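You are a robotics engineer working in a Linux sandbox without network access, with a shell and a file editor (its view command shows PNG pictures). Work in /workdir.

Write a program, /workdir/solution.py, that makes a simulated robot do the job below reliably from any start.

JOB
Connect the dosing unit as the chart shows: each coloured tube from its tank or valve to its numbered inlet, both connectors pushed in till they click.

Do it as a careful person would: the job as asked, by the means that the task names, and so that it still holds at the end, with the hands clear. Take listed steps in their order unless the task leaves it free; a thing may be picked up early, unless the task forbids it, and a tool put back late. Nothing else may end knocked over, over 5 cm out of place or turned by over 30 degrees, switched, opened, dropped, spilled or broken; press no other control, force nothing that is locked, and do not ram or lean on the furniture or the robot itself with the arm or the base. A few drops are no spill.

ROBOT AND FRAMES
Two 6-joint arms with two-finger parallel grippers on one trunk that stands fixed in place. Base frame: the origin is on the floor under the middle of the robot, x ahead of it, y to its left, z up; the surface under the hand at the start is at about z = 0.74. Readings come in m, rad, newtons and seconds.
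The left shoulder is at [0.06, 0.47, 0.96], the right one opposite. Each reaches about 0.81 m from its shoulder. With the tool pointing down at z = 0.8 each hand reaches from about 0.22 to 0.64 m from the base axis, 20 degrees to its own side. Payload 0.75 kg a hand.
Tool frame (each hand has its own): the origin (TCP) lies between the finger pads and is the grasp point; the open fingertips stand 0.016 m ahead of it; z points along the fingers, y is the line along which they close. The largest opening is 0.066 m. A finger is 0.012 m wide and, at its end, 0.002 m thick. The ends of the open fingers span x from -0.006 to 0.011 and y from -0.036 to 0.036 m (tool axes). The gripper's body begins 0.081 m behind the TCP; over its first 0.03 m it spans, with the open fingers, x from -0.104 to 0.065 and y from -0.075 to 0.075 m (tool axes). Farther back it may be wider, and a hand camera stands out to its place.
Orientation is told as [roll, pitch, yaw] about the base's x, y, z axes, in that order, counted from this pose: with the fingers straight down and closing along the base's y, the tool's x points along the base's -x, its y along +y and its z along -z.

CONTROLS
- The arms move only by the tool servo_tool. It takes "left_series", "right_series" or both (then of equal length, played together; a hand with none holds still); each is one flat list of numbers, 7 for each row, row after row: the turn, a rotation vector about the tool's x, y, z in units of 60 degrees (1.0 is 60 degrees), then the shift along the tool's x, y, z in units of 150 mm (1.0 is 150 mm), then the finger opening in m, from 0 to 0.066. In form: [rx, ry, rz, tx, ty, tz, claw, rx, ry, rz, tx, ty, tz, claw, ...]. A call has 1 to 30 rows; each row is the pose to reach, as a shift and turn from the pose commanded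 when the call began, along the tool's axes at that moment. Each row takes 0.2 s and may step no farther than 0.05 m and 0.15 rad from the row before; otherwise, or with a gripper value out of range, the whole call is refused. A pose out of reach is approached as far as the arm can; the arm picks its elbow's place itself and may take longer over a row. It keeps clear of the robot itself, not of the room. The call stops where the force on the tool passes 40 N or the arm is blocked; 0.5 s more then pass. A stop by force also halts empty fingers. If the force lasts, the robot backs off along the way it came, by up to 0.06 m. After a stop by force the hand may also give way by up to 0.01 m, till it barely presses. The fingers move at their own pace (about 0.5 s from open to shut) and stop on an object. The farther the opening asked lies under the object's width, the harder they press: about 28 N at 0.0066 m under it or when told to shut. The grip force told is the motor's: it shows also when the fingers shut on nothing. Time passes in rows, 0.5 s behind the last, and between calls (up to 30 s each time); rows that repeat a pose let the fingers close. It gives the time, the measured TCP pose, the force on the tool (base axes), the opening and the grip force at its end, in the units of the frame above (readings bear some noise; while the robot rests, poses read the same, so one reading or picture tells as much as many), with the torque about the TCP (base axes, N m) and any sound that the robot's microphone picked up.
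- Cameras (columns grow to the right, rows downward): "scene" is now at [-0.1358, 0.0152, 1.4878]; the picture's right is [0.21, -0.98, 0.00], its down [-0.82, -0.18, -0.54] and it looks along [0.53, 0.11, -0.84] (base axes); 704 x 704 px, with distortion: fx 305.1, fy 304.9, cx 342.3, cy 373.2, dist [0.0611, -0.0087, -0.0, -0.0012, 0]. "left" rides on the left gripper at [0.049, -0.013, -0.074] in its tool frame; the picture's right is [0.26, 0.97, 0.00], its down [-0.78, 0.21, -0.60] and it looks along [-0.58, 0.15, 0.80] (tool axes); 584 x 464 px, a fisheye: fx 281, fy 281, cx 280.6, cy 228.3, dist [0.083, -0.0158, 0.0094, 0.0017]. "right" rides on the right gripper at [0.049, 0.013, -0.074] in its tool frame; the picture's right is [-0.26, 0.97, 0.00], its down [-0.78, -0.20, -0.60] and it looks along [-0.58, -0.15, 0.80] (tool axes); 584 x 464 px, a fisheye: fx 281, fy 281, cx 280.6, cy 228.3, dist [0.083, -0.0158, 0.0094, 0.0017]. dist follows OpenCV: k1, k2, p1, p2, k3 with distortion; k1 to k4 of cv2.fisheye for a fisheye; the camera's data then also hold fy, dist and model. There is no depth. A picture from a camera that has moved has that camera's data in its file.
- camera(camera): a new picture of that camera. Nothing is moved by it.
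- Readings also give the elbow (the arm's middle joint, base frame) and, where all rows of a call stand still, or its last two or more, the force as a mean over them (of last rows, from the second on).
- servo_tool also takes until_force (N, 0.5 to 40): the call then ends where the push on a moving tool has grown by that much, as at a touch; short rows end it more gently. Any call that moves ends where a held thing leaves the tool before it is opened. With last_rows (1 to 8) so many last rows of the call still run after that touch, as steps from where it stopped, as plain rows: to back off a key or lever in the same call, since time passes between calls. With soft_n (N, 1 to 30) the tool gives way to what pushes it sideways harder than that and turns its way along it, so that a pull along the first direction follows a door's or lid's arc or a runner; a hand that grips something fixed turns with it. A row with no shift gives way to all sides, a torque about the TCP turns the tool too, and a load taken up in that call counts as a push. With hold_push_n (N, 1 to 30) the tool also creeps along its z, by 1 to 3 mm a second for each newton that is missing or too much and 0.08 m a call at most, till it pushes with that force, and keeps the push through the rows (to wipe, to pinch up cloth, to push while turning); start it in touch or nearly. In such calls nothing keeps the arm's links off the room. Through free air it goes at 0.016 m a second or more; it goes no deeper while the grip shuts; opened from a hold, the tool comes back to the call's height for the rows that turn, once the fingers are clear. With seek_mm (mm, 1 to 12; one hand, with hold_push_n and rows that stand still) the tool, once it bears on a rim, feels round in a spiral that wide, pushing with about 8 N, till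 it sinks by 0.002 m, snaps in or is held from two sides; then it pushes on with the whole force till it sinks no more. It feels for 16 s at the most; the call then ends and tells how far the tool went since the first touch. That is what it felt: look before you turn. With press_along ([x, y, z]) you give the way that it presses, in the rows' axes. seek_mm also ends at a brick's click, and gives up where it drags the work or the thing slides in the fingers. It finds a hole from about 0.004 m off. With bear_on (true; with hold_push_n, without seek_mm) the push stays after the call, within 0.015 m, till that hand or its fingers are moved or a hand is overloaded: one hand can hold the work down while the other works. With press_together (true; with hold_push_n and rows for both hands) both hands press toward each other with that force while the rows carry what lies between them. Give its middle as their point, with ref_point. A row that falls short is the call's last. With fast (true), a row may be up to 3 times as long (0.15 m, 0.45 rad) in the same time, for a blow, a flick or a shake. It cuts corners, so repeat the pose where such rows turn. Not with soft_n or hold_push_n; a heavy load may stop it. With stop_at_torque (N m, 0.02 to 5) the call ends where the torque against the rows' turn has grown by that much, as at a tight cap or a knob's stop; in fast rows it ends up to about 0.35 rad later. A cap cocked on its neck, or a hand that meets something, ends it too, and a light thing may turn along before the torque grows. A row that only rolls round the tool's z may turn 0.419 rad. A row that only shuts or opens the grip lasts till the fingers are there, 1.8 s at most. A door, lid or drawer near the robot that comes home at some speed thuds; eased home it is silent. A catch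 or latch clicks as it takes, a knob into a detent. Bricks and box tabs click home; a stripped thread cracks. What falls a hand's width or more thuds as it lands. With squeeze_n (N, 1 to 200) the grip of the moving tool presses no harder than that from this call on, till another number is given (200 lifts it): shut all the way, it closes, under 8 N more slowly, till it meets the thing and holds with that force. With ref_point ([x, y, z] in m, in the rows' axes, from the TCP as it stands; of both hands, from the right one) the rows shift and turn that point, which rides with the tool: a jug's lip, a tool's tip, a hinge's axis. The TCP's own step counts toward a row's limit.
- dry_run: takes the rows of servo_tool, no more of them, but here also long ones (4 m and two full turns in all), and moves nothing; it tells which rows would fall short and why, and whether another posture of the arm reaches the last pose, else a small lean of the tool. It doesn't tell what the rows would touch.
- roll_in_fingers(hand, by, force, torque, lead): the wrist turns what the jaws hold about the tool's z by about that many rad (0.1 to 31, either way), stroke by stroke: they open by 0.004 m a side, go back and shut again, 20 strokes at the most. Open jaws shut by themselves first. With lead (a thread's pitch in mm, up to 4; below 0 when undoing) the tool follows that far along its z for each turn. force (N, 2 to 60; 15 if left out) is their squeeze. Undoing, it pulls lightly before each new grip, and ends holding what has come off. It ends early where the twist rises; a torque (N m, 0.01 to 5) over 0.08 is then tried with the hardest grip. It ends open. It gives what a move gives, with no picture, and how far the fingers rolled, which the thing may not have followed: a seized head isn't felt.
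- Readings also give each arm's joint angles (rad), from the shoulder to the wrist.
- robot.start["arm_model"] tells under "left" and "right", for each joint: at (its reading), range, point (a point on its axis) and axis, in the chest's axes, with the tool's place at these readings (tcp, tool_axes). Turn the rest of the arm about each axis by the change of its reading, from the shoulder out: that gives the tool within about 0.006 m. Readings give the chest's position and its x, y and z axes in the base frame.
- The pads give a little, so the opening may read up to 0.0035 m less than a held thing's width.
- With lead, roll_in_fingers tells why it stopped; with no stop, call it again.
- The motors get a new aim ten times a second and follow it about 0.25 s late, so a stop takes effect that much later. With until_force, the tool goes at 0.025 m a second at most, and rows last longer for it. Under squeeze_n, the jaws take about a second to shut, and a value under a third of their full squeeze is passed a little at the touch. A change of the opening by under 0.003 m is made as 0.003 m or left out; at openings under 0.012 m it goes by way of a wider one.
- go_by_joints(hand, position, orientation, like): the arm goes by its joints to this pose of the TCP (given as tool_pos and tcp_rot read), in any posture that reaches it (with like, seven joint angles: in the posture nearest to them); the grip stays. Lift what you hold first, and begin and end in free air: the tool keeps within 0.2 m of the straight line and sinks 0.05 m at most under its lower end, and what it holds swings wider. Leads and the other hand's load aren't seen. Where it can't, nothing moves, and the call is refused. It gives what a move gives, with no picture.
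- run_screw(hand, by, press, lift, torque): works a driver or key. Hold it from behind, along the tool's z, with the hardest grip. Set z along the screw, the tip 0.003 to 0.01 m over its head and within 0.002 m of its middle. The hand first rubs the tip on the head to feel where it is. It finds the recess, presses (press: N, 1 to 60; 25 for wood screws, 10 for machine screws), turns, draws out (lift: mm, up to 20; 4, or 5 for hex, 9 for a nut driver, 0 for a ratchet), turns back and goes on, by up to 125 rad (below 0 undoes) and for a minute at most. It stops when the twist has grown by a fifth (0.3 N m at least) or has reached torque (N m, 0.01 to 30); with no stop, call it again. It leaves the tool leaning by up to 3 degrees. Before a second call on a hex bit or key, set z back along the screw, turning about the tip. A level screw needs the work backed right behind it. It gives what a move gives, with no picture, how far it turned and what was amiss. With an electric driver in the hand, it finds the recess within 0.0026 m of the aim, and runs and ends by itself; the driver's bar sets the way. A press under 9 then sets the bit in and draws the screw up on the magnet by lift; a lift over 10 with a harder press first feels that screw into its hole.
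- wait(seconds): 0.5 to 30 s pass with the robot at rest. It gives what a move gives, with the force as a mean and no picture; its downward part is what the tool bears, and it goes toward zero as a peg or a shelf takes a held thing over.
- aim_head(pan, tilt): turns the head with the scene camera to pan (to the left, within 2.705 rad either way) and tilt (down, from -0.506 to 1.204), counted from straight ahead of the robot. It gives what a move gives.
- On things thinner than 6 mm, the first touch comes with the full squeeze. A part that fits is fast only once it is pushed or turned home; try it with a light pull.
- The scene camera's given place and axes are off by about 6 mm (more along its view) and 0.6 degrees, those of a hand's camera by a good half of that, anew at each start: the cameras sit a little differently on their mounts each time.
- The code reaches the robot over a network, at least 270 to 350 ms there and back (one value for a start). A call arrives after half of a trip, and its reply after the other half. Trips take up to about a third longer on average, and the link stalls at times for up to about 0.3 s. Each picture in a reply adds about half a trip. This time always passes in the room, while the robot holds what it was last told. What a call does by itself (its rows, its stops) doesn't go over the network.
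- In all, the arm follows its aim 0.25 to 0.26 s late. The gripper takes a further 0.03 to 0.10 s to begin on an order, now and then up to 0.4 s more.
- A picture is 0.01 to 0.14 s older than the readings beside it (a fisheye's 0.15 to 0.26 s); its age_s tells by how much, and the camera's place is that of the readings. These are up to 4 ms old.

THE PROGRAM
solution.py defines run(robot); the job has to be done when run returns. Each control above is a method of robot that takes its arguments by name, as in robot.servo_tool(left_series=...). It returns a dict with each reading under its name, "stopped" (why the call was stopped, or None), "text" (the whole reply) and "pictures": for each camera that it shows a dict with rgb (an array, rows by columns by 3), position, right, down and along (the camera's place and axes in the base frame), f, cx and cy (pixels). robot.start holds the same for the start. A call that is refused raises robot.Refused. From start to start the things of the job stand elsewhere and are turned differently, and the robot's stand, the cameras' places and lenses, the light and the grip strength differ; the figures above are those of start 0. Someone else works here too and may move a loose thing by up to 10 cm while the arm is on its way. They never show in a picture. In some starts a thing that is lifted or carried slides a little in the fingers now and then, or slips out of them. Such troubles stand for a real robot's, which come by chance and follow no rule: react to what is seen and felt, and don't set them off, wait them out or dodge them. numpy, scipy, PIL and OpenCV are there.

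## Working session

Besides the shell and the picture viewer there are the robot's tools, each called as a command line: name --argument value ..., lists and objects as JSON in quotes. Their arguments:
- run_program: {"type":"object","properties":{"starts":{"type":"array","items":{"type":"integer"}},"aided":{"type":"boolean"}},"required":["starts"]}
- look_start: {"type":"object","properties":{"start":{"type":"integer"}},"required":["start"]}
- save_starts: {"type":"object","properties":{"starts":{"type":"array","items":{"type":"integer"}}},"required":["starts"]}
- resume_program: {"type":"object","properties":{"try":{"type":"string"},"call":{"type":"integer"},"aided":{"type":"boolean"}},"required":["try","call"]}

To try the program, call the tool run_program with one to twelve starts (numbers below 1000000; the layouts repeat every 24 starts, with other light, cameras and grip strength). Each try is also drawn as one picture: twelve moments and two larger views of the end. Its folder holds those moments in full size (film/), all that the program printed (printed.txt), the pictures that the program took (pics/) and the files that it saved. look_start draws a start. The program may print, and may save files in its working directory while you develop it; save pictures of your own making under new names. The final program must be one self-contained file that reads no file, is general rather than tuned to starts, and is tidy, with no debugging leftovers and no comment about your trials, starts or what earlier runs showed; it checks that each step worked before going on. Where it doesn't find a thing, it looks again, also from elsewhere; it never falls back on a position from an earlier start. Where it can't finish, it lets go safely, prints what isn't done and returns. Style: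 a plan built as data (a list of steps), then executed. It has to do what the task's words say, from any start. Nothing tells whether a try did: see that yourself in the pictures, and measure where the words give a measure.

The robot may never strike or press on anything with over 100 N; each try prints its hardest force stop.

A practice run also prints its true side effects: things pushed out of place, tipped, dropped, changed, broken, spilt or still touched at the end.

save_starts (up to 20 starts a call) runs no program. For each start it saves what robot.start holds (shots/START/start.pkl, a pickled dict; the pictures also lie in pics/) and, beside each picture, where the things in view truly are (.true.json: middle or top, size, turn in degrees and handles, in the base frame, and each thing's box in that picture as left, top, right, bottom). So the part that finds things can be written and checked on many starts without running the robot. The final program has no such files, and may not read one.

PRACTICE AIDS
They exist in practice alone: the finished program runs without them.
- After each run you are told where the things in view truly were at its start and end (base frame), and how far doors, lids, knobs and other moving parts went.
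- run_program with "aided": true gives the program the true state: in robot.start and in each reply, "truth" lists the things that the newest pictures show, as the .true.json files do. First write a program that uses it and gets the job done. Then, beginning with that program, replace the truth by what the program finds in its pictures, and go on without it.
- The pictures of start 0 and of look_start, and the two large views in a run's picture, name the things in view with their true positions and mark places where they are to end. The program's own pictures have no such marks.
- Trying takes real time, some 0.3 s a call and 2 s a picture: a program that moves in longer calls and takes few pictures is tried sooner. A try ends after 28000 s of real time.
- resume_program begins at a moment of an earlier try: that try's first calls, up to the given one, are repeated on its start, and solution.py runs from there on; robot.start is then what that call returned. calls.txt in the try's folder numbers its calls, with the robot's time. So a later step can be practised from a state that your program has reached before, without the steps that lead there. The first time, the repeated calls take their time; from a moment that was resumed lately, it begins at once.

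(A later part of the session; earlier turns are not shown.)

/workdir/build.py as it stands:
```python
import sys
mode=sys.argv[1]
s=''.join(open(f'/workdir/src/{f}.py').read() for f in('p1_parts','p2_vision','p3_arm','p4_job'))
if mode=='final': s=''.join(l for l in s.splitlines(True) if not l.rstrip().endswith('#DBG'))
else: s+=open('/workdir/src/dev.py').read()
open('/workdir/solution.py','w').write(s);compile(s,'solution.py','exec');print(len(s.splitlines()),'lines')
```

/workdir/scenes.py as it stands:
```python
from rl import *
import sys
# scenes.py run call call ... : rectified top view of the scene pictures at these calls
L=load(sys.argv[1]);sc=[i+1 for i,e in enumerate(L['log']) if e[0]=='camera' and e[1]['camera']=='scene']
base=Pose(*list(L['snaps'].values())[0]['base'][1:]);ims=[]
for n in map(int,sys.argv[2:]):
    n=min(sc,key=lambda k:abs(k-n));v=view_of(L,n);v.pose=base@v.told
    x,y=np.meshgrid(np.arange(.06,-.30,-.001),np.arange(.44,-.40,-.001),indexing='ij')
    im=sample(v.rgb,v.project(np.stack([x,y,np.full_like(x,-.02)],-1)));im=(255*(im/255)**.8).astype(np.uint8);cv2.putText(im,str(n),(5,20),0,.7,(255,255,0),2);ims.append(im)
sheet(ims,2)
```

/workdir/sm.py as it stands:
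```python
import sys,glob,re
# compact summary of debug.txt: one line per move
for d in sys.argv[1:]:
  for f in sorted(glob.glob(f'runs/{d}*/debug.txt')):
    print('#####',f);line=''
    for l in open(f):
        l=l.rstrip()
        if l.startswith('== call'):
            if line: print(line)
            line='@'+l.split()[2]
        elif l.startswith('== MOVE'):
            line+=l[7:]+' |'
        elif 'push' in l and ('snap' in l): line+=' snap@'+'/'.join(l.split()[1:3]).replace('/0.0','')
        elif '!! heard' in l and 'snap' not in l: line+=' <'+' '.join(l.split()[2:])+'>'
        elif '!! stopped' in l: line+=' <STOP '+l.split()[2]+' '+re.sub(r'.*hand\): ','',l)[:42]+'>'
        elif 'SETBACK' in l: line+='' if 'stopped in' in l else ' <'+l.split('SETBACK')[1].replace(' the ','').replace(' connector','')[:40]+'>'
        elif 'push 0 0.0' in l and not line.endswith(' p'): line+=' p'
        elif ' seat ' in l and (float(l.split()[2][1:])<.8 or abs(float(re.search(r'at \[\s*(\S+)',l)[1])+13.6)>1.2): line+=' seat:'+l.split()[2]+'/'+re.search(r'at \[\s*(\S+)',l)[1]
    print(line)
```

```bash
cd /workdir && sed -n 1,330p src/p4_job.py
```

```text
# ---------------------------------------------------------------- choosing

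PITCHES = (12, 18, 24, 30)
GRASP_LEANS = (0, -10, 10, -20, 20)
PLUG_LEANS = (0, 10, 20, 30)
HOVER = 60 * MM            # how far above a connector the fingers wait
ABOVE = 19 * MM            # and how far to be just clear of it
LANE = 34 * MM             # how far before a port a connector's tip comes down
CRUISE = 40 * MM           # the height at which connectors are carried
MOUTH = 3 * MM             # up to this depth a tip may still stick at a port's rim
STAYS_IN = 8 * MM          # from this depth on a port holds a connector up
NUDGE = 45 * MM            # so far a connector is shifted without lifting it
LOOP_DEPTH = 0.18          # how far from the unit the loop of a finished tube reaches
DETOUR = 1.8               # what it costs to lay a connector down and take it again
PARTING = 1.5              # what it costs to push hanging tubes out of the fingers' way
GRIP_COSTS = {BARREL: 0.0, COLLAR: 0.4, TUBE: 1.5}
SHIFTS = np.array([(back, sign * aside, 0) for back in (0, -30, -65) for sign in (-1, 1)
                   for aside in (0, 12, 22, 32, 45, 60, 80, 105, 135)]) * MM


@dataclass
class Move:
    """One job for a hand: a connector goes into its port, or to a better place on the table."""
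    cost: float
    arm: Arm
    port: str
    connector: Pose
    pitch: float
    grasp_lean: float
    lean: float = 0.0
    at: float = BARREL
    in_port: bool = False
    lay_down: Pose = None
    view: View = None          # the picture from above the connector
    held: Pose = None          # the connector in the tool's frame

    @property
    def colour(self):
        return TUBE_OF[self.port]

    @property
    def grasp_pose(self):
        return gripping(self.connector, self.pitch, self.grasp_lean, self.at)

    def hand_for(self, connector):
        return leaned(connector, self.lean) @ self.held.inverse()

    @property
    def tip(self):
        """The held connector's tip, from the mouth of its port."""
        return (self.arm.hand @ self.held).outward(X * TIP) - PORTS[self.port]


def cheapest(moves):
    return min(moves, key=lambda move: move.cost)


def stacked(arrays):
    return np.vstack([np.zeros((0, 3)), *arrays])


def depths_of(hand, points):
    """How deep the worst of these points lies between the fingers, and within one of them."""
    points = hand.inward(points)
    return finger_depths(points, NARROW + 4 * MM)[1].max(initial=-1), finger_depths(points, NARROW)[0].max(initial=-1)


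def clutter(hand, points):
    """What it costs that the fingers close round these points, land on them or press them aside."""
    def cost(some):
        caught, pressed = depths_of(hand, some)
        return 3 * ramp(caught, -4 * MM, 1 * MM) + 0.8 * ramp(pressed, -4 * MM, 4 * MM)

    hanging = (points[:, 2] > LYING + 12 * MM) & (points[:, 0] < TAIL - SHOULDER)
    return cost(points[~hanging]) + min(cost(points[hanging]), PARTING)


def cover(connector, points):
    """From 0 to 1, how nearly one of these points lies over or under a connector."""
    along, aside, _ = connector.inward(points).T
    return ramp(np.abs(aside[(along > TAIL) & (along < TIP + 4 * MM)]).min(initial=1), 15 * MM, 8 * MM)


def burden(connector, points):
    """How hard these points make it to take a connector."""
    return cover(connector, points) + min((lean / 18) ** 2 + clutter(gripping(connector, 20, lean), points) for lean in (0, -10, 10))


def legs_towards(port, y):
    """Where a plugged tube will hang whose other end is at this y."""
    span = y - PORTS[port][1]
    bend = np.sign(span) * ramp(abs(span), 0.09, 0.26)
    return stacked([hull_of(seated(port)), *(leg_of(port, bend + doubt) for doubt in (-0.2, 0, 0.2))])


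def fenced_in(connector, port, loop):
    """What it costs to carry a connector to its port out of the loop that a finished tube lays round it."""
    (x, y, _), goal = connector.pos, PORTS[port][1]
    right, left = sorted(PORTS[end][1] for end in loop)
    caught = right < y < left and x > -LOOP_DEPTH and not right <= goal <= left
    return 4 * caught * ramp(x, -0.05, -0.11) * ramp(abs(y - goal), 0.08, 0.18)


def pushing(arm, port, pitch, setbacks):
    """The cheapest move that pushes a connector home with this arm and pitch."""
    lever = abs(arm.base.outward(arm.model.points[0])[1] - PORTS[port][1])
    tried = sum(0.4 + 0.6 * (move.pitch == pitch) for move in setbacks if (move.port, move.arm) == (port, arm))
    best = Move(np.inf, arm, port, seated(port), pitch, 0, in_port=True)
    for lean in -arm.sign * np.array(PLUG_LEANS):
        cost = (lean / 30) ** 2 + 1.5 * ramp(lever, 0.42, 0.58) + 0.03 * abs(pitch - 20) + tried
        if cost < best.cost:
            cost += 0.6 * max(arm.strain(gripping(seated(port, depth), pitch, lean)) for depth in (HOME_DEPTH, -LANE))
            best = cheapest([best, replace(best, cost=cost, grasp_lean=lean, lean=lean)])
    return best


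class Table:
    """What lies where, and what is best done next."""

    def __init__(self, job, view):
        self.job = job
        self.ways = list(itertools.product(job.arms, PITCHES))
        self.open = {colour: [port for port in ports if port not in job.filled] for colour, ports in CHART.items()}
        self.plugs = stacked(hull_of(seated(port, depth)) for port, depth in job.filled.items())
        self.legs = stacked(trace_leg(view, port) for port in job.filled)
        self.lying = lying_tubes(view, stacked([self.plugs, self.legs]))
        self.loose = {colour: [] for colour in CHART}
        for colour in CHART:
            self.add(colour, [pose for name, pose in job.sighted if name == colour])
            self.add(colour, self.spot(view, colour, 0.74))

    def spot(self, view, colour, least):
        """What looks like loose connectors that are still missing, the likeliest first."""
        if len(self.loose[colour]) >= len(self.open[colour]):
            return []
        for port in set(CHART[colour]) - set(self.open[colour]):
            view.blank(colour, stacked(hull_of(seated(port, depth)) for depth in (HOME_DEPTH, -10 * MM)))
        before = self.job.last_seen[colour]
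        spotted = [(score + 0.2 * any(pose.apart(old)[0] < 20 * MM for old in before), pose)
                   for score, pose in spot_connectors(view, colour, least - 0.2)]
        spotted += [(least + 0.02, old) for old in before if view.shade_at("any", spine_of(old)).mean() > 0.6]
        spotted = [(score - 0.1 * self.tries_at(pose), pose) for score, pose in spotted]
        return [pose for score, pose in sorted(spotted, key=lambda item: -item[0]) if score > least]

    def add(self, colour, poses):
        known = self.loose[colour]
        for pose in poses:
            if len(known) < len(self.open[colour]) and all(pose.apart(other)[0] > 0.02 for other in known):
                known.append(pose)

    def search(self, arm):
        """Adds the missing connectors that a hand's camera shows."""
        view = arm.look()
        for colour in CHART:
            for guess in self.spot(view, colour, 0.45):
                pose, quality = locate_connector(view, colour, [guess], arm.hand, arm.width)
                self.add(colour, [pose] if quality > 0.5 else [])

    def tries_at(self, connector):
        return sum(move.held is None and move.connector.apart(connector)[0] < 15 * MM for move in self.job.setbacks)

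    def others(self, connector):
        return [pose for poses in self.loose.values() for pose in poses if pose is not connector]

    def obstacles(self, connector):
        """Points on all tubes and connectors but this one."""
        along, aside, _ = connector.inward(self.lying).T
        own = (np.abs(along + 15 * MM) < 55 * MM) & (np.abs(aside) < 13 * MM)
        return stacked([self.lying[~own], self.legs, self.plugs, *map(hull_of, self.others(connector))])

    def tasks(self):
        """The loose connectors with their ports, paired so that no tube crosses itself."""
        for colour, poses in self.loose.items():
            ports = sorted(self.open[colour], key=lambda port: PORTS[port][1])
            poses = sorted(poses, key=lambda pose: pose.outward(-X * 0.15)[1])
            yield from zip(poses, ports) if len(poses) == len(ports) else itertools.product(poses, ports)

    def new_legs(self, connector, port):
        """Where this connector's tube will hang once it is in the port."""
        for mate in self.loose[TUBE_OF[port]]:
            if mate is not connector:
                return legs_towards(port, mate.pos[1])
        other = PARTNER[port]
        return stacked([legs_towards(port, PORTS[other][1]), legs_towards(other, PORTS[port][1])])

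    def urgency(self, connector, port):
        """Low for a connector that lies free and whose tube will not hang over others."""
        legs, loop = self.new_legs(connector, port), CHART[TUBE_OF[port]]
        cost = (0.4 * burden(connector, self.obstacles(connector)) + self.tries_at(connector)
                + sum(min(burden(pose, legs), DETOUR + burden(pose, self.obstacles(pose))) for pose in self.others(connector))
                + 0.5 * sum(move.port == port and move.held is not None for move in self.job.setbacks))
        if PARTNER[port] in self.job.filled:
            return cost + sum(fenced_in(*task, loop) for task in self.tasks())
        return cost + 0.2 + 3 * abs(connector.pos[1] - PORTS[port][1])

    def taking(self, move, obstacles):
        """This move with the cost and the lean of its best grasp."""
        best = replace(move, cost=np.inf)
        for lean in GRASP_LEANS:
            hand = replace(move, grasp_lean=lean).grasp_pose
            cost = (lean / 18) ** 2 + clutter(hand, obstacles) + GRIP_COSTS[move.at]
            if cost < best.cost and max(depths_of(hand, self.plugs)) < 1.5 * MM:
                cost += max(move.arm.strain(hand), move.arm.strain(withdrawn(hand, HOVER)))
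                best = cheapest([best, replace(move, cost=cost, grasp_lean=lean)])
        return best

    def best_move(self, connector, port, shun=None):
        """The best way to bring a connector to its port; with points to shun, to a place clear of them."""
        obstacles = self.obstacles(connector)
        pushes = [pushing(arm, port, pitch, self.job.setbacks) for arm, pitch in self.ways]

        def plugging(pose, points):
            takes = [self.taking(replace(push, connector=pose, in_port=False), points) for push in pushes]
            return cheapest(replace(take, cost=take.cost + push.cost) for take, push in zip(takes, pushes))

        best = plugging(connector, obstacles)
        if shun is not None:
            best = replace(best, cost=np.inf)
        if best.cost < DETOUR + cheapest(pushes).cost or self.job.detours[TUBE_OF[port]] >= 4:
            return best
        takes = [self.taking(Move(0, arm, port, connector, pitch, 0, at=at), obstacles)
                 for arm, pitch in self.ways for at in GRIP_COSTS]
        around = obstacles if shun is None else stacked([obstacles, shun])
        root = connector.outward(-X * 0.2)
        places = np.unique(np.minimum(connector.pos + SHIFTS, (-0.06, 1, 1)) * (1, 1, 0) + Z * LYING, axis=0)
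        spots = [pointing(place, unit((place - root) * (1, 1, 0) + X * 0.1)) for place in places]
        detours = [(DETOUR + 5 * spot.apart(connector)[0] + 2 * cover(spot, around), spot) for spot in spots]
        for detour, spot in sorted(detours, key=lambda item: item[0] + burden(item[1], around)):
            if detour + burden(spot, around) + cheapest(takes).cost + cheapest(pushes).cost > best.cost:
                break
            onward = plugging(spot, around).cost
            for take in takes:
                cost = detour + take.cost + onward
                if cost < best.cost:
                    cost += take.arm.strain(replace(take, connector=spot).grasp_pose)
                    best = cheapest([best, replace(take, cost=cost, lay_down=spot, lean=take.grasp_lean)])
        return best

    def moves(self):
        """What can be done, the best first."""
        filled, setbacks = self.job.filled, self.job.setbacks
        ports = [port for port in PORTS if sum(move.port == port for move in setbacks) < 8]
        for port in ports:
            if filled.get(port, HOME_DEPTH) < HOME_DEPTH:
                push = cheapest(pushing(arm, port, pitch, setbacks) for arm, pitch in self.ways)
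                yield replace(push, connector=seated(port, filled[port]))
        tasks = sorted((task for task in self.tasks() if task[1] in ports), key=lambda task: self.urgency(*task))
        for connector, port in tasks:
            move, legs = self.best_move(connector, port), self.new_legs(connector, port)
            if move.cost < np.inf and move.lay_down is None:
                for other, its_port in tasks:
                    if other is not connector and burden(other, legs) > DETOUR + burden(other, self.obstacles(other)):
                        yield self.best_move(other, its_port, legs)
            yield move

    def next_move(self):
        return next((move for move in self.moves() if move.cost < np.inf), None)


# ---------------------------------------------------------------- steps with one connector

FIT_BIAS = 0.9 * MM        # a connector looks this much farther off than it is
TOUCH = 12.0               # N; beyond this the fingertips rest on something
# The force of each push (N), and the radius on which the connector is worked round meanwhile.
PUSHES = [*[(force, 0.0) for force in (0, 0, 2, 4, 6.5, 9, 11.5, 14, 16, 18)],
          (18, 1 * MM), (19, 2 * MM), (21, 2 * MM), (23, 3 * MM)]


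class Rethink(Exception):
    """A connector does not lie as the move supposed."""


def hover(move):
    arm = move.arm
    over = withdrawn(move.grasp_pose, HOVER)
    if arm.hand.apart(over)[0] > 0.1:
        arm.swing(arm.joints_for(over.shifted(Z * 0.04), arm.parked_q), NARROW)
    arm.travel(over, opening=NARROW)


def sight(move, view):
    """Looks for the connector near its supposed place, and for its barrel's colour if it is half hidden."""
    arm, expected = move.arm, move.connector
    spotted = [] if move.in_port else spot_connectors(view, move.colour, 0.5)
    guesses = [pose for _, pose in spotted if pose.apart(expected)[0] < 0.03][:1] + [expected]
    pose, quality = locate_connector(view, move.colour, guesses, arm.hand, arm.width)
    dbg("sight", move, pose or expected, quality, view)  #DBG
    if quality < 0.4:
        raise Setback(f"the {move.colour} connector is not where it was seen")
    move.connector = pose


def find_again(move):
    arm, expected = move.arm, move.connector
    move.view = arm.look()
    sight(move, move.view)
    moved = np.greater(move.connector.apart(expected), (15 * MM, 0.25)).any()
    if not move.in_port and (moved or arm.strain(move.grasp_pose) == np.inf):
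        raise Rethink


def part_tubes(move):
    """Where tubes hang in the way, the fingers go down shut through a gap, to open below them."""
    arm, view, hand = move.arm, move.view, move.grasp_pose
    line = hand.outward(PAD - Z * np.arange(12, 60)[:, None] * MM)
    crossing = line[np.abs(line[:, 2] - sag(TAIL - SHOULDER - line[:, 0])).argmin()]
    offsets = np.arange(-24, 25) * MM
    points = crossing + offsets[:, None, None] * hand.rot[:, 1] + np.arange(-6, 7, 2)[:, None] * MM * move.connector.rot[:, 0]
    view.blank(move.colour, stacked(hull_of(move.connector.nudged(np.r_[-back, 0, 0, 0, 0, 0])) for back in (0, 0.03)))
    blocked = sum(view.shade_at(colour, points) for colour in CHART).mean(1)
    dbg_print("   blocked", "".join(str(min(9, int(b * 10))) for b in blocked))  #DBG
    if blocked[np.abs(offsets) < NARROW / 2 + 4 * MM].sum() > 2:
        risk = ndimage.gaussian_filter1d(blocked, 3.5) + 4 * np.abs(offsets) + (np.abs(offsets) > NARROW / 2)
        entry = hand.shifted(offsets[risk.argmin()] * hand.rot[:, 1])
        dbg_print("  !! heard 0 PART %d" % (offsets[risk.argmin()] * 1e3))  #DBG
        arm.travel(withdrawn(entry, HOVER), opening=SHUT, stride=5 * MM)
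        arm.travel(withdrawn(entry, ABOVE), stride=8 * MM)
        arm.travel(withdrawn(hand, ABOVE), stride=5 * MM)
        arm.grip(NARROW)


def grasp(move):
    arm = move.arm
    spread = (4 * MM, 4 * MM, 2 * MM, 0.08, 0.12)
    for height in (ABOVE, 0, 0, 0):
        arm.creep(withdrawn(move.grasp_pose, height))
        view = arm.look()
        pose, quality = fit_connector(view, move.colour, move.connector, spread, arm.hand, arm.width)
```

```bash
cd /workdir && sed -n 331,640p src/p4_job.py; cat src/dev.py
```

```text
        dbg("sight", move, pose, quality, view)  #DBG
        if quality < 0.4:
            sight(move, view)
        else:
            move.connector = pointing(pose.pos, pose.rot[:, 0])
        miss = arm.hand.inward(move.grasp_pose.outward(PAD)) - PAD
        if height == 0 and abs(miss[1]) > 6 * MM:
            arm.creep(withdrawn(arm.hand, ABOVE))
        elif (np.abs(miss) < np.array([3, 2.5, 1.8]) * MM).all() or (height == 0 and arm.force[2] > TOUCH):
            break
    lying = arm.hand.inverse() @ move.connector
    move.held = in_fingers(lying.pos, lying.rot[:, 0])
    arm.trail = TRAIL
    arm.grip(SHUT)
    dbg_print("   grasp miss", miss * 1e3, arm.width)  #DBG
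    check_grip(move)


def check_grip(move):
    least, most = GRIP_WIDTHS[move.at]
    if not least < move.arm.width < most:
        raise Setback(f"the fingers do not hold the {move.colour} connector")


def watch_held(move):
    """Measures how the connector sits in the fingers, and where the hand is."""
    arm = move.arm
    check_grip(move)
    view = arm.picture()
    spread = (1.5 * MM, 0.7 * MM, 1.2 * MM, 0.04, 0.025)
    fits = []
    for slide, tilt in itertools.product((0, -6, 6, -12, 12), (0, -0.2, 0.2)):
        guess = arm.hand @ move.held.nudged(np.array([slide * MM, 0, 0, 0, tilt, 0]))
        fits.append(fit_connector(view, move.colour, guess, spread, arm.hand, arm.width))
        if fits[0][1] > 0.7:
            break
    (pose, quality), guess = max(fits, key=lambda fit: fit[1]), arm.hand @ move.held
    for _ in range(4):
        if pose.apart(guess)[1] > 0.04:
            guess, (pose, quality) = pose, fit_connector(view, move.colour, pose, spread, arm.hand, arm.width)
    if quality < 0.45:
        raise Setback(f"the {move.colour} connector does not show in the fingers")
    move.held = arm.hand.inverse() @ pose.shifted(FIT_BIAS * unit(view.pose.pos - pose.pos))
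    arm.learn(view, find_marks(view, 4, marks_beside(view.pose.pos, pose)))
    dbg("held", move, arm.hand @ move.held, quality, view)  #DBG
    if move.held.rot[2, 0] < 0 or arm.strain(move.hand_for(seated(move.port, STAYS_IN + 3 * MM))) == np.inf:
        raise Setback(f"the {move.colour} connector has shifted too far in the fingers")


def fly(arm, goal):
    """Takes what is held up, and over the tubes to a place above the goal. Tells if it got there."""
    def aloft(hand):
        return withdrawn(hand, max(0.0, CRUISE - hand.outward(PAD)[2]) / -hand.rot[2, 2])

    arm.travel(aloft(arm.hand), aloft(goal), stride=0.02)
    return arm.hand.apart(aloft(goal))[0] < 40 * MM


def carry(move):
    if move.lay_down is None or move.connector.apart(move.lay_down)[0] > NUDGE:
        if not fly(move.arm, move.hand_for(move.lay_down or seated(move.port, -LANE))):
            raise Setback(f"the {move.colour} tube is caught on another one")
    check_grip(move)


def align(move):
    arm = move.arm
    for gap in (LANE, 20 * MM, 10 * MM):
        arm.creep(move.hand_for(seated(move.port, -gap)), TOWING)
        watch_held(move)
    for gap in (5, 2, 1):
        arm.creep(move.hand_for(seated(move.port, -gap * MM)), TOWING)
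        dbg_print("   tip", move.tip * 1e3)  #DBG
        if gap < 5 and np.linalg.norm(move.tip[1:]) < 0.8 * MM:
            break


def push(move):
    """Pushes ever harder along the port's axis, working round it where it sticks. Tells if it clicked."""
    arm, aside = move.arm, np.zeros(3)
    arm.heard = ""
    for force, radius in PUSHES:
        tip = move.tip
        if tip[0] < MOUTH and np.linalg.norm(tip[1:]) > 4 * MM:
            break
        aside = np.clip(aside - np.clip(tip / MM, -1.5, 1.5), -2.5, 2.5) * (0, 1, 1)
        goal = seated(move.port, tip[0] + 1.5 * MM)
        radius = 2 * MM if force > 8 and tip[0] < MOUTH else radius
        angles = np.arange(13) * np.pi / 4 if radius else []
        offsets = [0 * X] + [radius * (Y * np.cos(angle) + Z * np.sin(angle)) for angle in angles]
        arm.press([move.hand_for(goal.shifted(offset)) for offset in offsets], goal.outward(X * SHOULDER), X * force + aside)
        dbg_print("   push", force, radius * 1e3, aside[1:], "tip", move.tip * 1e3, arm.heard)  #DBG
        if arm.clicked or (force > 11 and move.tip[0] < MOUTH) or move.tip[0] > HOME_DEPTH + 5 * MM:
            break
    arm.relax()
    return arm.clicked


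def insert(move):
    """Pushes the connector home. One that sticks part way in is left there for a fresh grip."""
    for attempt in range(3):
        if push(move):
            return
        if attempt == 2 or (move.tip[0] > STAYS_IN and (attempt or not move.in_port)):
            raise Setback(f"the {move.colour} connector does not click into {move.port}")
        move.arm.travel(move.hand_for(seated(move.port, -LANE - 8 * MM)), stride=8 * MM)
        align(move)


def lay_down(move):
    move.arm.travel(withdrawn(move.hand_for(move.lay_down), 8 * MM), stride=0.012)
    move.arm.creep(move.hand_for(move.lay_down.shifted(Z * 1.5 * MM)))


def let_go(move):
    move.arm.grip(NARROW)
    move.arm.travel(withdrawn(move.arm.hand, 45 * MM), stride=0.015)


def put_back(move):
    """After a setback: leaves what is held in its port, or else takes it back to where it lay."""
    arm = move.arm
    arm.relax()
    if move.held is None or arm.width < 1.5 * MM or move.tip[0] > STAYS_IN:
        return
    if move.tip[0] > -LANE and abs(move.tip[2]) < 15 * MM:
        arm.travel(arm.hand.shifted(-X * (LANE + move.tip[0])), stride=8 * MM)
    place = pointing((-0.1, PORTS[move.port][1], LYING), X) if move.in_port else move.connector
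    goal = withdrawn(replace(move, connector=place).grasp_pose, 5 * MM)
    if np.linalg.norm((goal.outward(PAD) - arm.hand.outward(PAD))[:2]) > NUDGE:
        fly(arm, goal)
    arm.travel(goal, stride=0.012)


def depth_in(port, arm):
    """How deep a connector is seen to be in a port: 0 if the port shows empty, None if nothing is sure."""
    view = arm.look()
    if any(mark.port == port for mark, _ in view.found):
        return 0.0
    spread = (4 * MM, 0.5 * MM, 0.5 * MM, 0.03, 0.02)
    pose, quality = max((fit_connector(view, TUBE_OF[port], seated(port, depth), spread, arm.hand, arm.width)
                         for depth in (HOME_DEPTH, 11 * MM, 6 * MM)), key=lambda fit: fit[1])
    dbg("seat", Move(0, arm, port, pose, 0, 0), pose, quality, view)  #DBG
    return pose.outward(X * TIP)[0] + FIT_BIAS if quality > 0.6 else None


PLUG_IN = [hover, find_again, part_tubes, grasp, carry, align, insert, let_go]
PUSH_HOME = [hover, find_again, grasp, insert, let_go]
MOVE_OVER = [hover, find_again, part_tubes, grasp, carry, lay_down, let_go]
GIVE_UP = [put_back, let_go]


# ---------------------------------------------------------------- the whole job

HEAD_AIMS = [(0.0, 0.85), (0.0, 0.7), (0.2, 1.0), (-0.2, 1.0)]
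# Poses of the left hand, mirrored for the right: place in the base frame, then heading, pitch and lean.
LOOKOUTS = [((0.42, 0.10, 0.89), (0, 35, 0)), ((0.42, 0.10, 0.88), (30, 35, 0)), ((0.43, 0.06, 0.86), (0, 35, -20)),
            ((0.44, 0.20, 0.87), (0, 25, 0)), ((0.39, 0.18, 0.92), (-15, 25, 0))]
SEARCH_POSES = [((x, y, 0.9), (0, 5, 0)) for x in (0.41, 0.3) for y in (0.08, 0.22, 0.36)]


class Job:
    def __init__(self, robot):
        self.robot = robot
        self.arms = [Arm(robot, side) for side in ("left", "right")]
        self.base = None
        self.filled = {}           # the ports that hold a connector, and how deep
        self.sighted = []          # connectors measured from close by since anything was last touched
        self.last_seen = {colour: [] for colour in CHART}
        self.setbacks = []
        self.detours = Counter()   # how often each tube was laid elsewhere
        self.clicks = Counter()    # how often each port has clicked

    def park(self, but=None):
        for arm in self.arms:
            if arm is not but:
                arm.park()

    def scene(self):
        self.park()
        view = View(self.robot.camera(camera="scene")["pictures"]["scene"])
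        view.pose = view.told if self.base is None else self.base @ view.told
        return view

    def find_unit(self):
        for pan, tilt in HEAD_AIMS:
            self.robot.aim_head(pan=pan, tilt=tilt)
            self.base = locate_unit(self.scene())
            if self.base is not None:
                break
        else:
            raise Setback("the dosing unit is not to be seen")
        level = pointing(np.zeros(3), unit(self.base.rot[:, 0] * (1, 1, 0)))
        origin = self.base.inverse().pos * (1, 1, 0) + Z * (TABLE_IN_BASE - TABLE)
        for arm in self.arms:
            arm.base = level.shifted(-level.rot @ origin)

    def calibrate(self, arm):
        views = []
        for lookout in LOOKOUTS:
            arm.take_post(*lookout)
            view = arm.look(margin=7) if views else arm.recognise()
            views += [view] if view else []
            dbg_print(arm.side, view and len(view.found))  #DBG
        if not views:
            raise Setback(f"the {arm.side} camera does not find the dosing unit")
        arm.learn_mount(views)
        dbg_print(arm.side, "mount", (arm.mount_at(arm.state).pos - arm.told_mount.pos) * 1e3, np.degrees(arm.state[OFFSETS]))  #DBG
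        arm.park()

    def choose(self):
        """Looks the table over, if need be from close by, and gives the next move or None."""
        view = self.scene()
        self.filled = {port: depth for port, depth in self.filled.items()
                       if view.shade_at("any", spine_of(seated(port, depth))).mean() > 0.3}
        table = Table(self, view)
        move = table.next_move()
        for arm, post in itertools.product(self.arms, SEARCH_POSES):
            if move is None and len(self.filled) < len(PORTS):
                self.park(but=arm)
                arm.take_post(*post)
                table.search(arm)
                move = table.next_move()
        dbg_table(table, move)  #DBG
        self.last_seen = table.loose
        return move

    def inspect(self, port, arm):
        depth = depth_in(port, arm)
        if depth == 0:
            self.filled.pop(port, None)
        elif depth is not None:
            allowance = (0.7 + 0.6 * self.clicks[port]) * MM
            self.filled[port] = HOME_DEPTH if depth > HOME_DEPTH - allowance else depth

    def inspect_all(self):
        for port in PORTS:
            move = cheapest(pushing(arm, port, pitch, ()) for arm in self.arms for pitch in PITCHES)
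            self.park(but=move.arm)
            with contextlib.suppress(Setback):
                hover(move)
            self.inspect(port, move.arm)

    def carry_out(self, move):
        self.park(but=move.arm)
        planned = move.connector
        others = [(colour, pose) for colour, pose in self.sighted if pose is not planned]
        seen_close = len(others) < len(self.sighted)
        self.last_seen[move.colour] = [pose for pose in self.last_seen[move.colour] if pose is not planned]
        self.sighted = []
        try:
            for step in MOVE_OVER if move.lay_down else PUSH_HOME if move.in_port else PLUG_IN:
                step(move)
            if move.lay_down:
                self.detours[move.colour] += 1
            else:
                self.clicks[move.port] += 1
                self.filled[move.port] = HOME_DEPTH
        except Rethink:
            self.sighted = [(move.colour, move.connector), *others]
            if seen_close:
                self.setbacks.append(move)
            dbg_print("  !! SETBACK RETHINK")  #DBG
            return
        except Setback as setback:
            print(f"Setback: {setback}.")
            dbg_print("  !! SETBACK", setback)  #DBG
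            self.setbacks.append(move)
            for step in GIVE_UP:
                with contextlib.suppress(Setback):
                    step(move)
        if move.lay_down is None:
            self.inspect(move.port, move.arm)

    def connect_all(self):
        inspected = False
        for _ in range(60):
            dbg_snapshot(self)  #DBG
            try:
                move = self.choose()
                if move:
                    self.carry_out(move)
                elif inspected:
                    return
                else:
                    self.inspect_all()
                inspected = move is None
            except Setback as setback:
                print(f"Setback: {setback}.")


def run(robot):
    job = Job(robot)
    dbg_job(job)  #DBG
    plan = [(job.find_unit,), *[(job.calibrate, arm) for arm in job.arms], (job.connect_all,)]
    try:
        for action, *arguments in plan:
            action(*arguments)
    except Setback as setback:
        print(f"Stopped: {setback}.")
    with contextlib.suppress(Setback):
        job.park()
    for port in PORTS:
        if job.filled.get(port) != HOME_DEPTH:
            print(f"Not done: the {TUBE_OF[port]} tube is not clicked into {port}.")


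# ---- development only
import pickle, time, traceback
np.set_printoptions(precision=1, suppress=True, linewidth=200)
D = dict(n=0, truth=None, log=[], fits=[], job=None, t=0, pic=0)
class Spy:
    def __init__(s, r): s.r = r; s.start = r.start; s.Refused = r.Refused
    def __getattr__(s, name):
        def call(**kw):
            o = getattr(s.r, name)(**kw); D['n'] += 1; D['t'] = o.get('t', D['t'])
            if name == 'camera': D['truth'] = o.get('truth'); D['pic'] = D['n']
            e = {k: v for k, v in o.items() if k not in ('pictures', 'text')}
            e['pictures'] = {c: {k: v for k, v in p.items() if k != 'rgb'} for c, p in o.get('pictures', {}).items()}
            D['log'].append((name, kw, e))
            if o.get('stopped'): dbg_print('  !! stopped', D['n'], o['stopped'])
            if o.get('heard'): dbg_print('  !! heard', D['n'], o['heard'])
            for k in o:
                if 'reach' in k or 'short' in k: dbg_print('  !!', k, o[k])
            return o
        return call
def origin():
    y = D['job'].arms[0].base.inverse().pos[1]
    return np.array([.5259, min((.005, .055, -.095), key=lambda v: abs(v - y)), .786])
def truth_of(colour, pose):
    T = [x for x in D['truth'] or [] if x['name'] == colour + ' connector']
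    return min(T, key=lambda x: np.linalg.norm(x['centre'] - origin() - pose.pos)) if T else None
def dbg(tag, move, pose, quality, view):
    t = truth_of(move.colour, pose); arm = move.arm; h = arm.hand.inverse() @ pose
    s = '' if t is None else ' ERR %s yaw %.1f tilt %s' % ((pose.pos + origin() - t['centre']) * 1e3, (np.degrees(np.arctan2(pose.rot[1, 0], pose.rot[0, 0])) - t['yaw']) % 180 - 90, t['tilt'] - 90)
    dbg_print('  #%d %s q%.2f m%d%s at %s ax %s hand %s %.1f%s' % (D['pic'], tag, quality, len(view.found), '*' * any(m.port == move.port for m, _ in view.found), pose.pos * 1e3, np.degrees(pose.rot[1:, 0]), h.pos * 1e3, np.degrees(np.arcsin(h.rot[2, 0])), s))
    D['fits'].append(dict(tag=tag, n=D['pic'], side=arm.side, colour=move.colour, port=move.port, pose=(pose.pos, pose.rot), cam=(view.pose.pos, view.pose.rot), hand=(arm.hand.pos, arm.hand.rot), width=arm.width, white=view.white, truth=t, origin=origin(), q=quality, state=arm.state, cov=arm.covariance, joints=arm.q))
def dbg_print(*a): D['out'].append(' '.join(map(str, a)))
D['out'] = []
def dbg_job(job): D['job'] = job
def dbg_table(table, move):
    dbg_print('== call %d t %.0f loose' % (D['n'], D['t']), ' '.join('%s(%d,%d,%d)' % (c[:2], p.pos[0] * 1e3, p.pos[1] * 1e3, np.degrees(np.arctan2(p.rot[1, 0], p.rot[0, 0]))) for c, ps in table.loose.items() for p in ps))
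    if move: dbg_print('== MOVE %s(%d,%d,%d) %s %s P%d L%d/%d c%.1f k%.1f%s%s%s' % (move.colour[:3], *move.connector.pos[:2] * 1e3, np.degrees(np.arctan2(move.connector.rot[1, 0], move.connector.rot[0, 0])), move.port.replace('inlet ', 'i')[:5], move.arm.side[0], move.pitch, move.grasp_lean, move.lean, move.cost, clutter(move.grasp_pose, table.obstacles(move.connector)), ' COLLAR' * (move.at == COLLAR), ' TUBE' * (move.at == TUBE), ' TO(%d,%d)' % tuple(move.lay_down.pos[:2] * 1e3) if move.lay_down else ' INPORT' if move.in_port else ''))
D['snaps'] = {}
def plain(v): return ('pose', v.pos, v.rot) if isinstance(v, Pose) else v
def unplain(v): return Pose(*v[1:]) if isinstance(v, tuple) and len(v) == 3 and isinstance(v[0], str) else v
def dbg_snapshot(job):
    import copy
    D['snaps'][D['n']] = copy.deepcopy(dict(t=D['t'], base=plain(job.base), filled=job.filled, detours=job.detours, clicks=job.clicks, last_seen={c: [plain(p) for p in ps] for c, ps in job.last_seen.items()}, sighted=[(c, plain(p)) for c, p in job.sighted],
        arms=[{k: plain(v) for k, v in vars(a).items() if k not in ('robot', 'model')} for a in job.arms],
        setbacks=[{k: (v.side if k == 'arm' else plain(v)) for k, v in vars(m).items() if k != 'view'} for m in job.setbacks]))
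def restore(robot, L, S):
    robot.start = L['start']; job = Job(robot); job.base = unplain(S['base']); job.filled = dict(S['filled']); job.detours = Counter(S.get('detours', [])); job.clicks = Counter(S.get('clicks', list(S['filled']))); job.sighted = [(c, unplain(p)) for c, p in S.get('sighted', [])]
    for a, d in zip(job.arms, S['arms']): vars(a).update({k: unplain(v) for k, v in d.items()})
    job.setbacks = [Move(**{k: (job.arms[v == 'right'] if k == 'arm' else unplain(v)) for k, v in d.items() if k not in ('colour', 'caged')}) for d in S['setbacks']]
    job.last_seen.update({c: [unplain(p) for p in ps] for c, ps in S.get('last_seen', {}).items()})
    for a in job.arms: a.force = np.zeros(3)
    D['job'] = job
    return job
RESUME = None
_run = run
def run(robot):
    try:
        if RESUME:
            L = pickle.load(open('/workdir/runs/%s/log.pkl' % RESUME[0], 'rb')); job = restore(Spy(robot), L, L['snaps'][RESUME[1]]); job.connect_all(); job.park(); print(job.filled)
        else: _run(Spy(robot))
    except Exception: traceback.print_exc(file=__import__('sys').stdout)
    open('debug.txt', 'w').write('\n'.join(D['out']) + '\n')
    print('END calls', D['n'], 't', D['t'], 'cpu', time.process_time())
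    pickle.dump(dict(log=D['log'], fits=D['fits'], snaps=D['snaps'], start={k: v for k, v in robot.start.items()}), open('log.pkl', 'wb'))
```

```bash
cd /workdir && python sm.py 025 | head -60; ls runs/025_start56
```

```text
##### runs/025_start56/debug.txt
@27 gre(-105,-257,0) FLOOR r P18 L0/0 c0.1 k0.0 | p snap@19/2.0
@64 pin(-76,167,0) HAND  l P18 L0/0 c0.1 k0.0 | p snap@16
@98 pur(-84,60,0) GLASS l P18 L0/0 c0.1 k0.0 | p snap@14
@130 yel(-69,22,-6) i2 l P18 L-10/0 c0.6 k0.2 | p snap@18
@165 blu(-93,360,10) WATER l P18 L10/0 c0.8 k0.3 | p snap@16
@199 pur(-77,-14,-36) i5 l P24 L10/-20 c1.9 k0.0 | p snap@18/1.0
@234 pin(-68,97,-23) i3 l P24 L10/0 c0.4 k0.0 | p snap@18
@269 gre(-73,-164,15) i4 r P24 L0/20 c1.1 k0.0 | p snap@18
@304 yel(-46,-60,-12) DISH  r P30 L10/0 c2.4 k1.5 | <0 PART 0> <yellow does not show infingers> seat:q0.00/-13.1
@333 yel(-52,-52,0) DISH  l P30 L-10/-10 c4.5 k1.5 TO(-117,-112) | < RETHINK>
@341 blu(-49,269,-4) i1 l P18 L0/0 c1.1 k0.8 | p snap@14
@374 yel(-51,-52,0) DISH  r P18 L10/10 c4.9 k1.5 COLLAR TO(-60,-132) | < RETHINK>
@380 yel(-52,-54,4) DISH  r P30 L10/0 c4.1 k1.6 | <fingers do not holdyellow> seat:q0.00/-13.1
@395 yel(-45,-39,24) DISH  r P24 L-10/0 c4.2 k1.5 | < RETHINK>
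@401 yel(-51,-39,16) DISH  l P30 L-10/-10 c5.4 k1.5 COLLAR TO(-116,-17) | <0 PART -6> <fingers do not holdyellow>
@420 yel(-46,-37,24) DISH  r P24 L-10/0 c4.4 k1.7 | < RETHINK>
@426 yel(-49,-37,20) DISH  l P30 L-10/-10 c5.6 k1.5 COLLAR TO(-114,-15) | <0 PART -7> <STOP 444 the force on the tool passed its limit at >
@450 yel(-44,-36,21) DISH  r P30 L0/0 c4.3 k1.6 | < RETHINK>
@456 yel(-47,-37,20) DISH  l P30 L-10/-10 c5.7 k1.5 COLLAR TO(-112,-15) | <0 PART -8> <fingers do not holdyellow>
@482 yel(-44,-32,25) DISH  r P30 L10/10 c5.5 k1.5 COLLAR TO(-109,-112) | <0 PART -5>
@507 yel(-101,-138,-24) DISH  r P18 L10/0 c1.7 k0.6 | p snap@16
@540 seat:q1.00/-16.2
@567 gre(-15,-42,0) i4 l P24 L-10/-10 c0.6 k3.0 INPORT | p <593 pop> p snap@14
@616 seat:q1.00/-15.
@642
##### runs/025_start57/debug.txt
@29 blu(-65,316,-24) WATER l P12 L0/0 c0.4 k0.0 | p snap@18/1.0
@64 pur(-104,44,24) i5 r P30 L0/0 c0.3 k0.0 | <purple does not show infingers> seat:q0.00/-13.1
@87 blu(-96,250,-16) i1 l P18 L10/0 c0.4 k0.0 | p snap@14
@120 pin(-78,187,12) HAND  l P18 L0/0 c0.1 k0.0 | p snap@18
@154 pur(-153,-94,-48) GLASS l P30 L10/0 c0.6 k0.0 | p snap@18
@188 gre(-105,-237,0) i4 r P12 L0/10 c0.5 k0.0 | p snap@14
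@221 gre(-132,-283,-48) FLOOR r P18 L0/0 c0.1 k0.0 | p snap@16
@254 pur(-118,11,-48) i5 r P18 L20/0 c1.8 k0.0 | p snap@14
@287 pin(-57,116,-12) i3 l P24 L0/-10 c1.5 k0.8 | p snap@14
@320 yel(-26,-142,-17) i2 r P30 L0/20 c2.0 k0.0 | p snap@16
@353 yel(-18,-192,-36) DISH  r P18 L10/0 c1.3 k0.9 | p snap@16
@386
@412
##### runs/025_start58/debug.txt
@27 blu(-145,326,17) WATER l P18 L0/0 c0.1 k0.0 | p snap@21/2.0
@65 gre(-108,-283,-3) FLOOR r P12 L-10/0 c0.5 k0.0 | p snap@19/2.0
@101 pur(-112,76,23) GLASS l P18 L-10/0 c1.1 k0.0 | p snap@18
@135 pur(-94,4,-36) i5 r P12 L0/0 c2.1 k0.0 TO(-124,-27) |
@150 pin(-85,130,4) i3 r P24 L10/0 c0.5 k0.0 | <STOP 159 the held thing left the tool; the commande> seat:q0.00/-13.1
@165 yel(-129,-85,0) i2 r P24 L-10/0 c0.5 k0.0 | p snap@16
@198 pur(-126,-32,-55) i5 r P18 L0/0 c0.1 k0.0 | p snap@16
@233 gre(-60,-182,11) i4 r P12 L0/0 c0.2 k0.0 | p snap@18/1.0
@269 yel(-118,-146,-51) DISH  r P18 L10/0 c0.4 k0.0 | p snap@16
@306 pin(-95,107,0) i3 r P18 L10/0 c0.8 k0.0 | p snap@14
@338 blu(-82,222,-24) i1 l P12 L0/0 c3.6 k0.0 COLLAR TO(-82,267) |
@355 blu(-71,250,-22) i1 l P18 L0/-20 c1.2 k0.0 | p snap@18
@390 pin(-84,197,35) HAND  l P18 L0/0 c0.3 k0.2 | p snap@18/1.0
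@426
@451
##### runs/025_start59/debug.txt
@27 yel(-131,-131,-12) DISH  r P18 L0/0 c0.1 k0.0 | p snap@16
@60 blu(-98,361,12) WATER l P12 L10/0 c0.9 k0.4 | p snap@18/1.0
@95 gre(-99,-292,-12) FLOOR r P18 L0/0 c0.1 k0.0 | p snap@18
calls.txt
debug.txt
film
film.png
log.pkl
pics
printed.txt
solution.pyException ignored on flushing sys.stdout:
BrokenPipeError: [Errno 32] Broken pipe
```

```bash
cd /workdir && python build.py final && cp solution.py final_025.py && awk 'length>120' solution.py | wc -l; awk 'length>120 {print FILENAME": "FNR": "length}' solution.py; python -m pyflakes solution.py 2>&1 | head; grep -n "dbg\|DBG\|truth" solution.py; python build.py dev
```

```text
1528 lines
11
solution.py: 372: 121
solution.py: 408: 125
solution.py: 412: 122
solution.py: 433: 128
solution.py: 504: 124
solution.py: 516: 125
solution.py: 594: 123
solution.py: 997: 133
solution.py: 1101: 126
solution.py: 1218: 126
solution.py: 1323: 125
python3.13: No module named pyflakes
1609 lines
```

```bash
cd /workdir && grep "== call" runs/025_start56/debug.txt | head -14; python scenes.py 025_start56 27 199 304 333; sed -n '/== call 304/,/== call 341/p' runs/025_start56/debug.txt | cut -c1-220
```

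```text
== call 27 t 42 loose bl(-93,360,10) bl(-84,289,10) ye(-68,-47,0) ye(-71,23,0) pi(-70,95,0) pi(-76,167,0) gr(-105,-257,0) gr(-99,-186,0) pu(-84,60,0) pu(-81,-11,0)
== call 64 t 98 loose bl(-84,289,10) bl(-94,360,10) ye(-68,-47,0) ye(-71,23,0) pi(-70,95,0) pi(-76,167,0) gr(-73,-164,15) pu(-84,60,0) pu(-81,-11,0)
== call 98 t 145 loose bl(-84,289,10) bl(-94,360,10) ye(-68,-47,0) ye(-71,23,0) pi(-68,97,-24) gr(-73,-164,15) pu(-84,60,0) pu(-81,-11,0)
== call 130 t 190 loose bl(-83,289,10) bl(-93,360,10) ye(-69,-48,0) ye(-69,22,-6) pi(-68,97,-24) gr(-73,-164,15) pu(-79,-12,-12)
== call 165 t 238 loose bl(-83,289,10) bl(-93,360,10) ye(-66,-49,-8) pi(-68,97,-24) gr(-73,-164,15) pu(-77,-14,-36)
== call 199 t 282 loose ye(-66,-49,-9) pi(-68,97,-24) gr(-73,-164,15) pu(-77,-14,-36)
== call 234 t 335 loose ye(-64,-53,-12) pi(-68,97,-23) gr(-73,-164,15)
== call 269 t 384 loose ye(-46,-60,-12) gr(-73,-164,15)
== call 304 t 436 loose ye(-46,-60,-12)
== call 333 t 484 loose ye(-52,-52,0)
== call 341 t 509 loose bl(-49,269,-4) ye(-55,-54,-176)
== call 374 t 556 loose ye(-51,-52,0)
== call 380 t 570 loose ye(-52,-54,4)
== call 395 t 594 loose ye(-45,-39,24)
== call 304 t 436 loose ye(-46,-60,-12)
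== MOVE yel(-46,-60,-12) DISH  r P30 L10/0 c2.4 k1.5
  #307 sight q0.81 m1 at [-51.5 -59.8 -36.8] ax [-11.4  -0.7] hand [ 3.3  1.9 71.4] 30.9 ERR [-1.6  0.2  1.2] yaw -0.5 tilt 0
   blocked 0003999997100000000000000000000000100134687641000
  !! heard 0 PART 0
  #313 sight q0.95 m1 at [-50.9 -59.7 -37.1] ax [-11.2  -1.2] hand [-1.2 -1.  33.1] 30.6 ERR [-1.   0.3  0.9] yaw -0.3 tilt 0
  #315 sight q0.78 m0 at [-50.2 -59.4 -37.3] ax [-11.9  -1.3] hand [-5.  -4.4 20.7] 30.0 ERR [-0.3  0.6 -0.3] yaw 0.1 tilt 1
  #317 sight q0.76 m0 at [-48.7 -59.4 -37. ] ax [-12.1  -0.8] hand [-5.8 -3.5 18. ] 29.4 ERR [-0.8  0.6 -0. ] yaw -0.2 tilt 1
  #319 sight q0.85 m0 at [-46.5 -59.7 -37.5] ax [-11.9   0.7] hand [-7.1 -4.  17.7] 28.6 ERR [ 0.4  0.3 -0.5] yaw 0.0 tilt 1
   grasp miss [-4.7 -4.   2.9] 0.0161
  !! SETBACK the yellow connector does not show in the fingers
  #330 seat q0.00 m1 at [ -13.1 -165.     0. ] ax [0. 0.] hand [-76.  -87.   44.3] 32.0 ERR [  37.8 -110.    33. ] yaw 1.0 tilt -19
== call 333 t 484 loose ye(-52,-52,0)
== MOVE yel(-52,-52,0) DISH  l P30 L-10/-10 c4.5 k1.5 TO(-117,-112)
  #336 sight q0.87 m1* at [-55.3 -54.7 -30.7] ax [-3.2 21. ] hand [-4.8 -3.3 66.3] -50.4 ERR [-4.4  0.3  2.3] yaw 4.5 tilt -19
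  !! SETBACK RETHINK
== call 341 t 509 loose bl(-49,269,-4) ye(-55,-54,-176)
```

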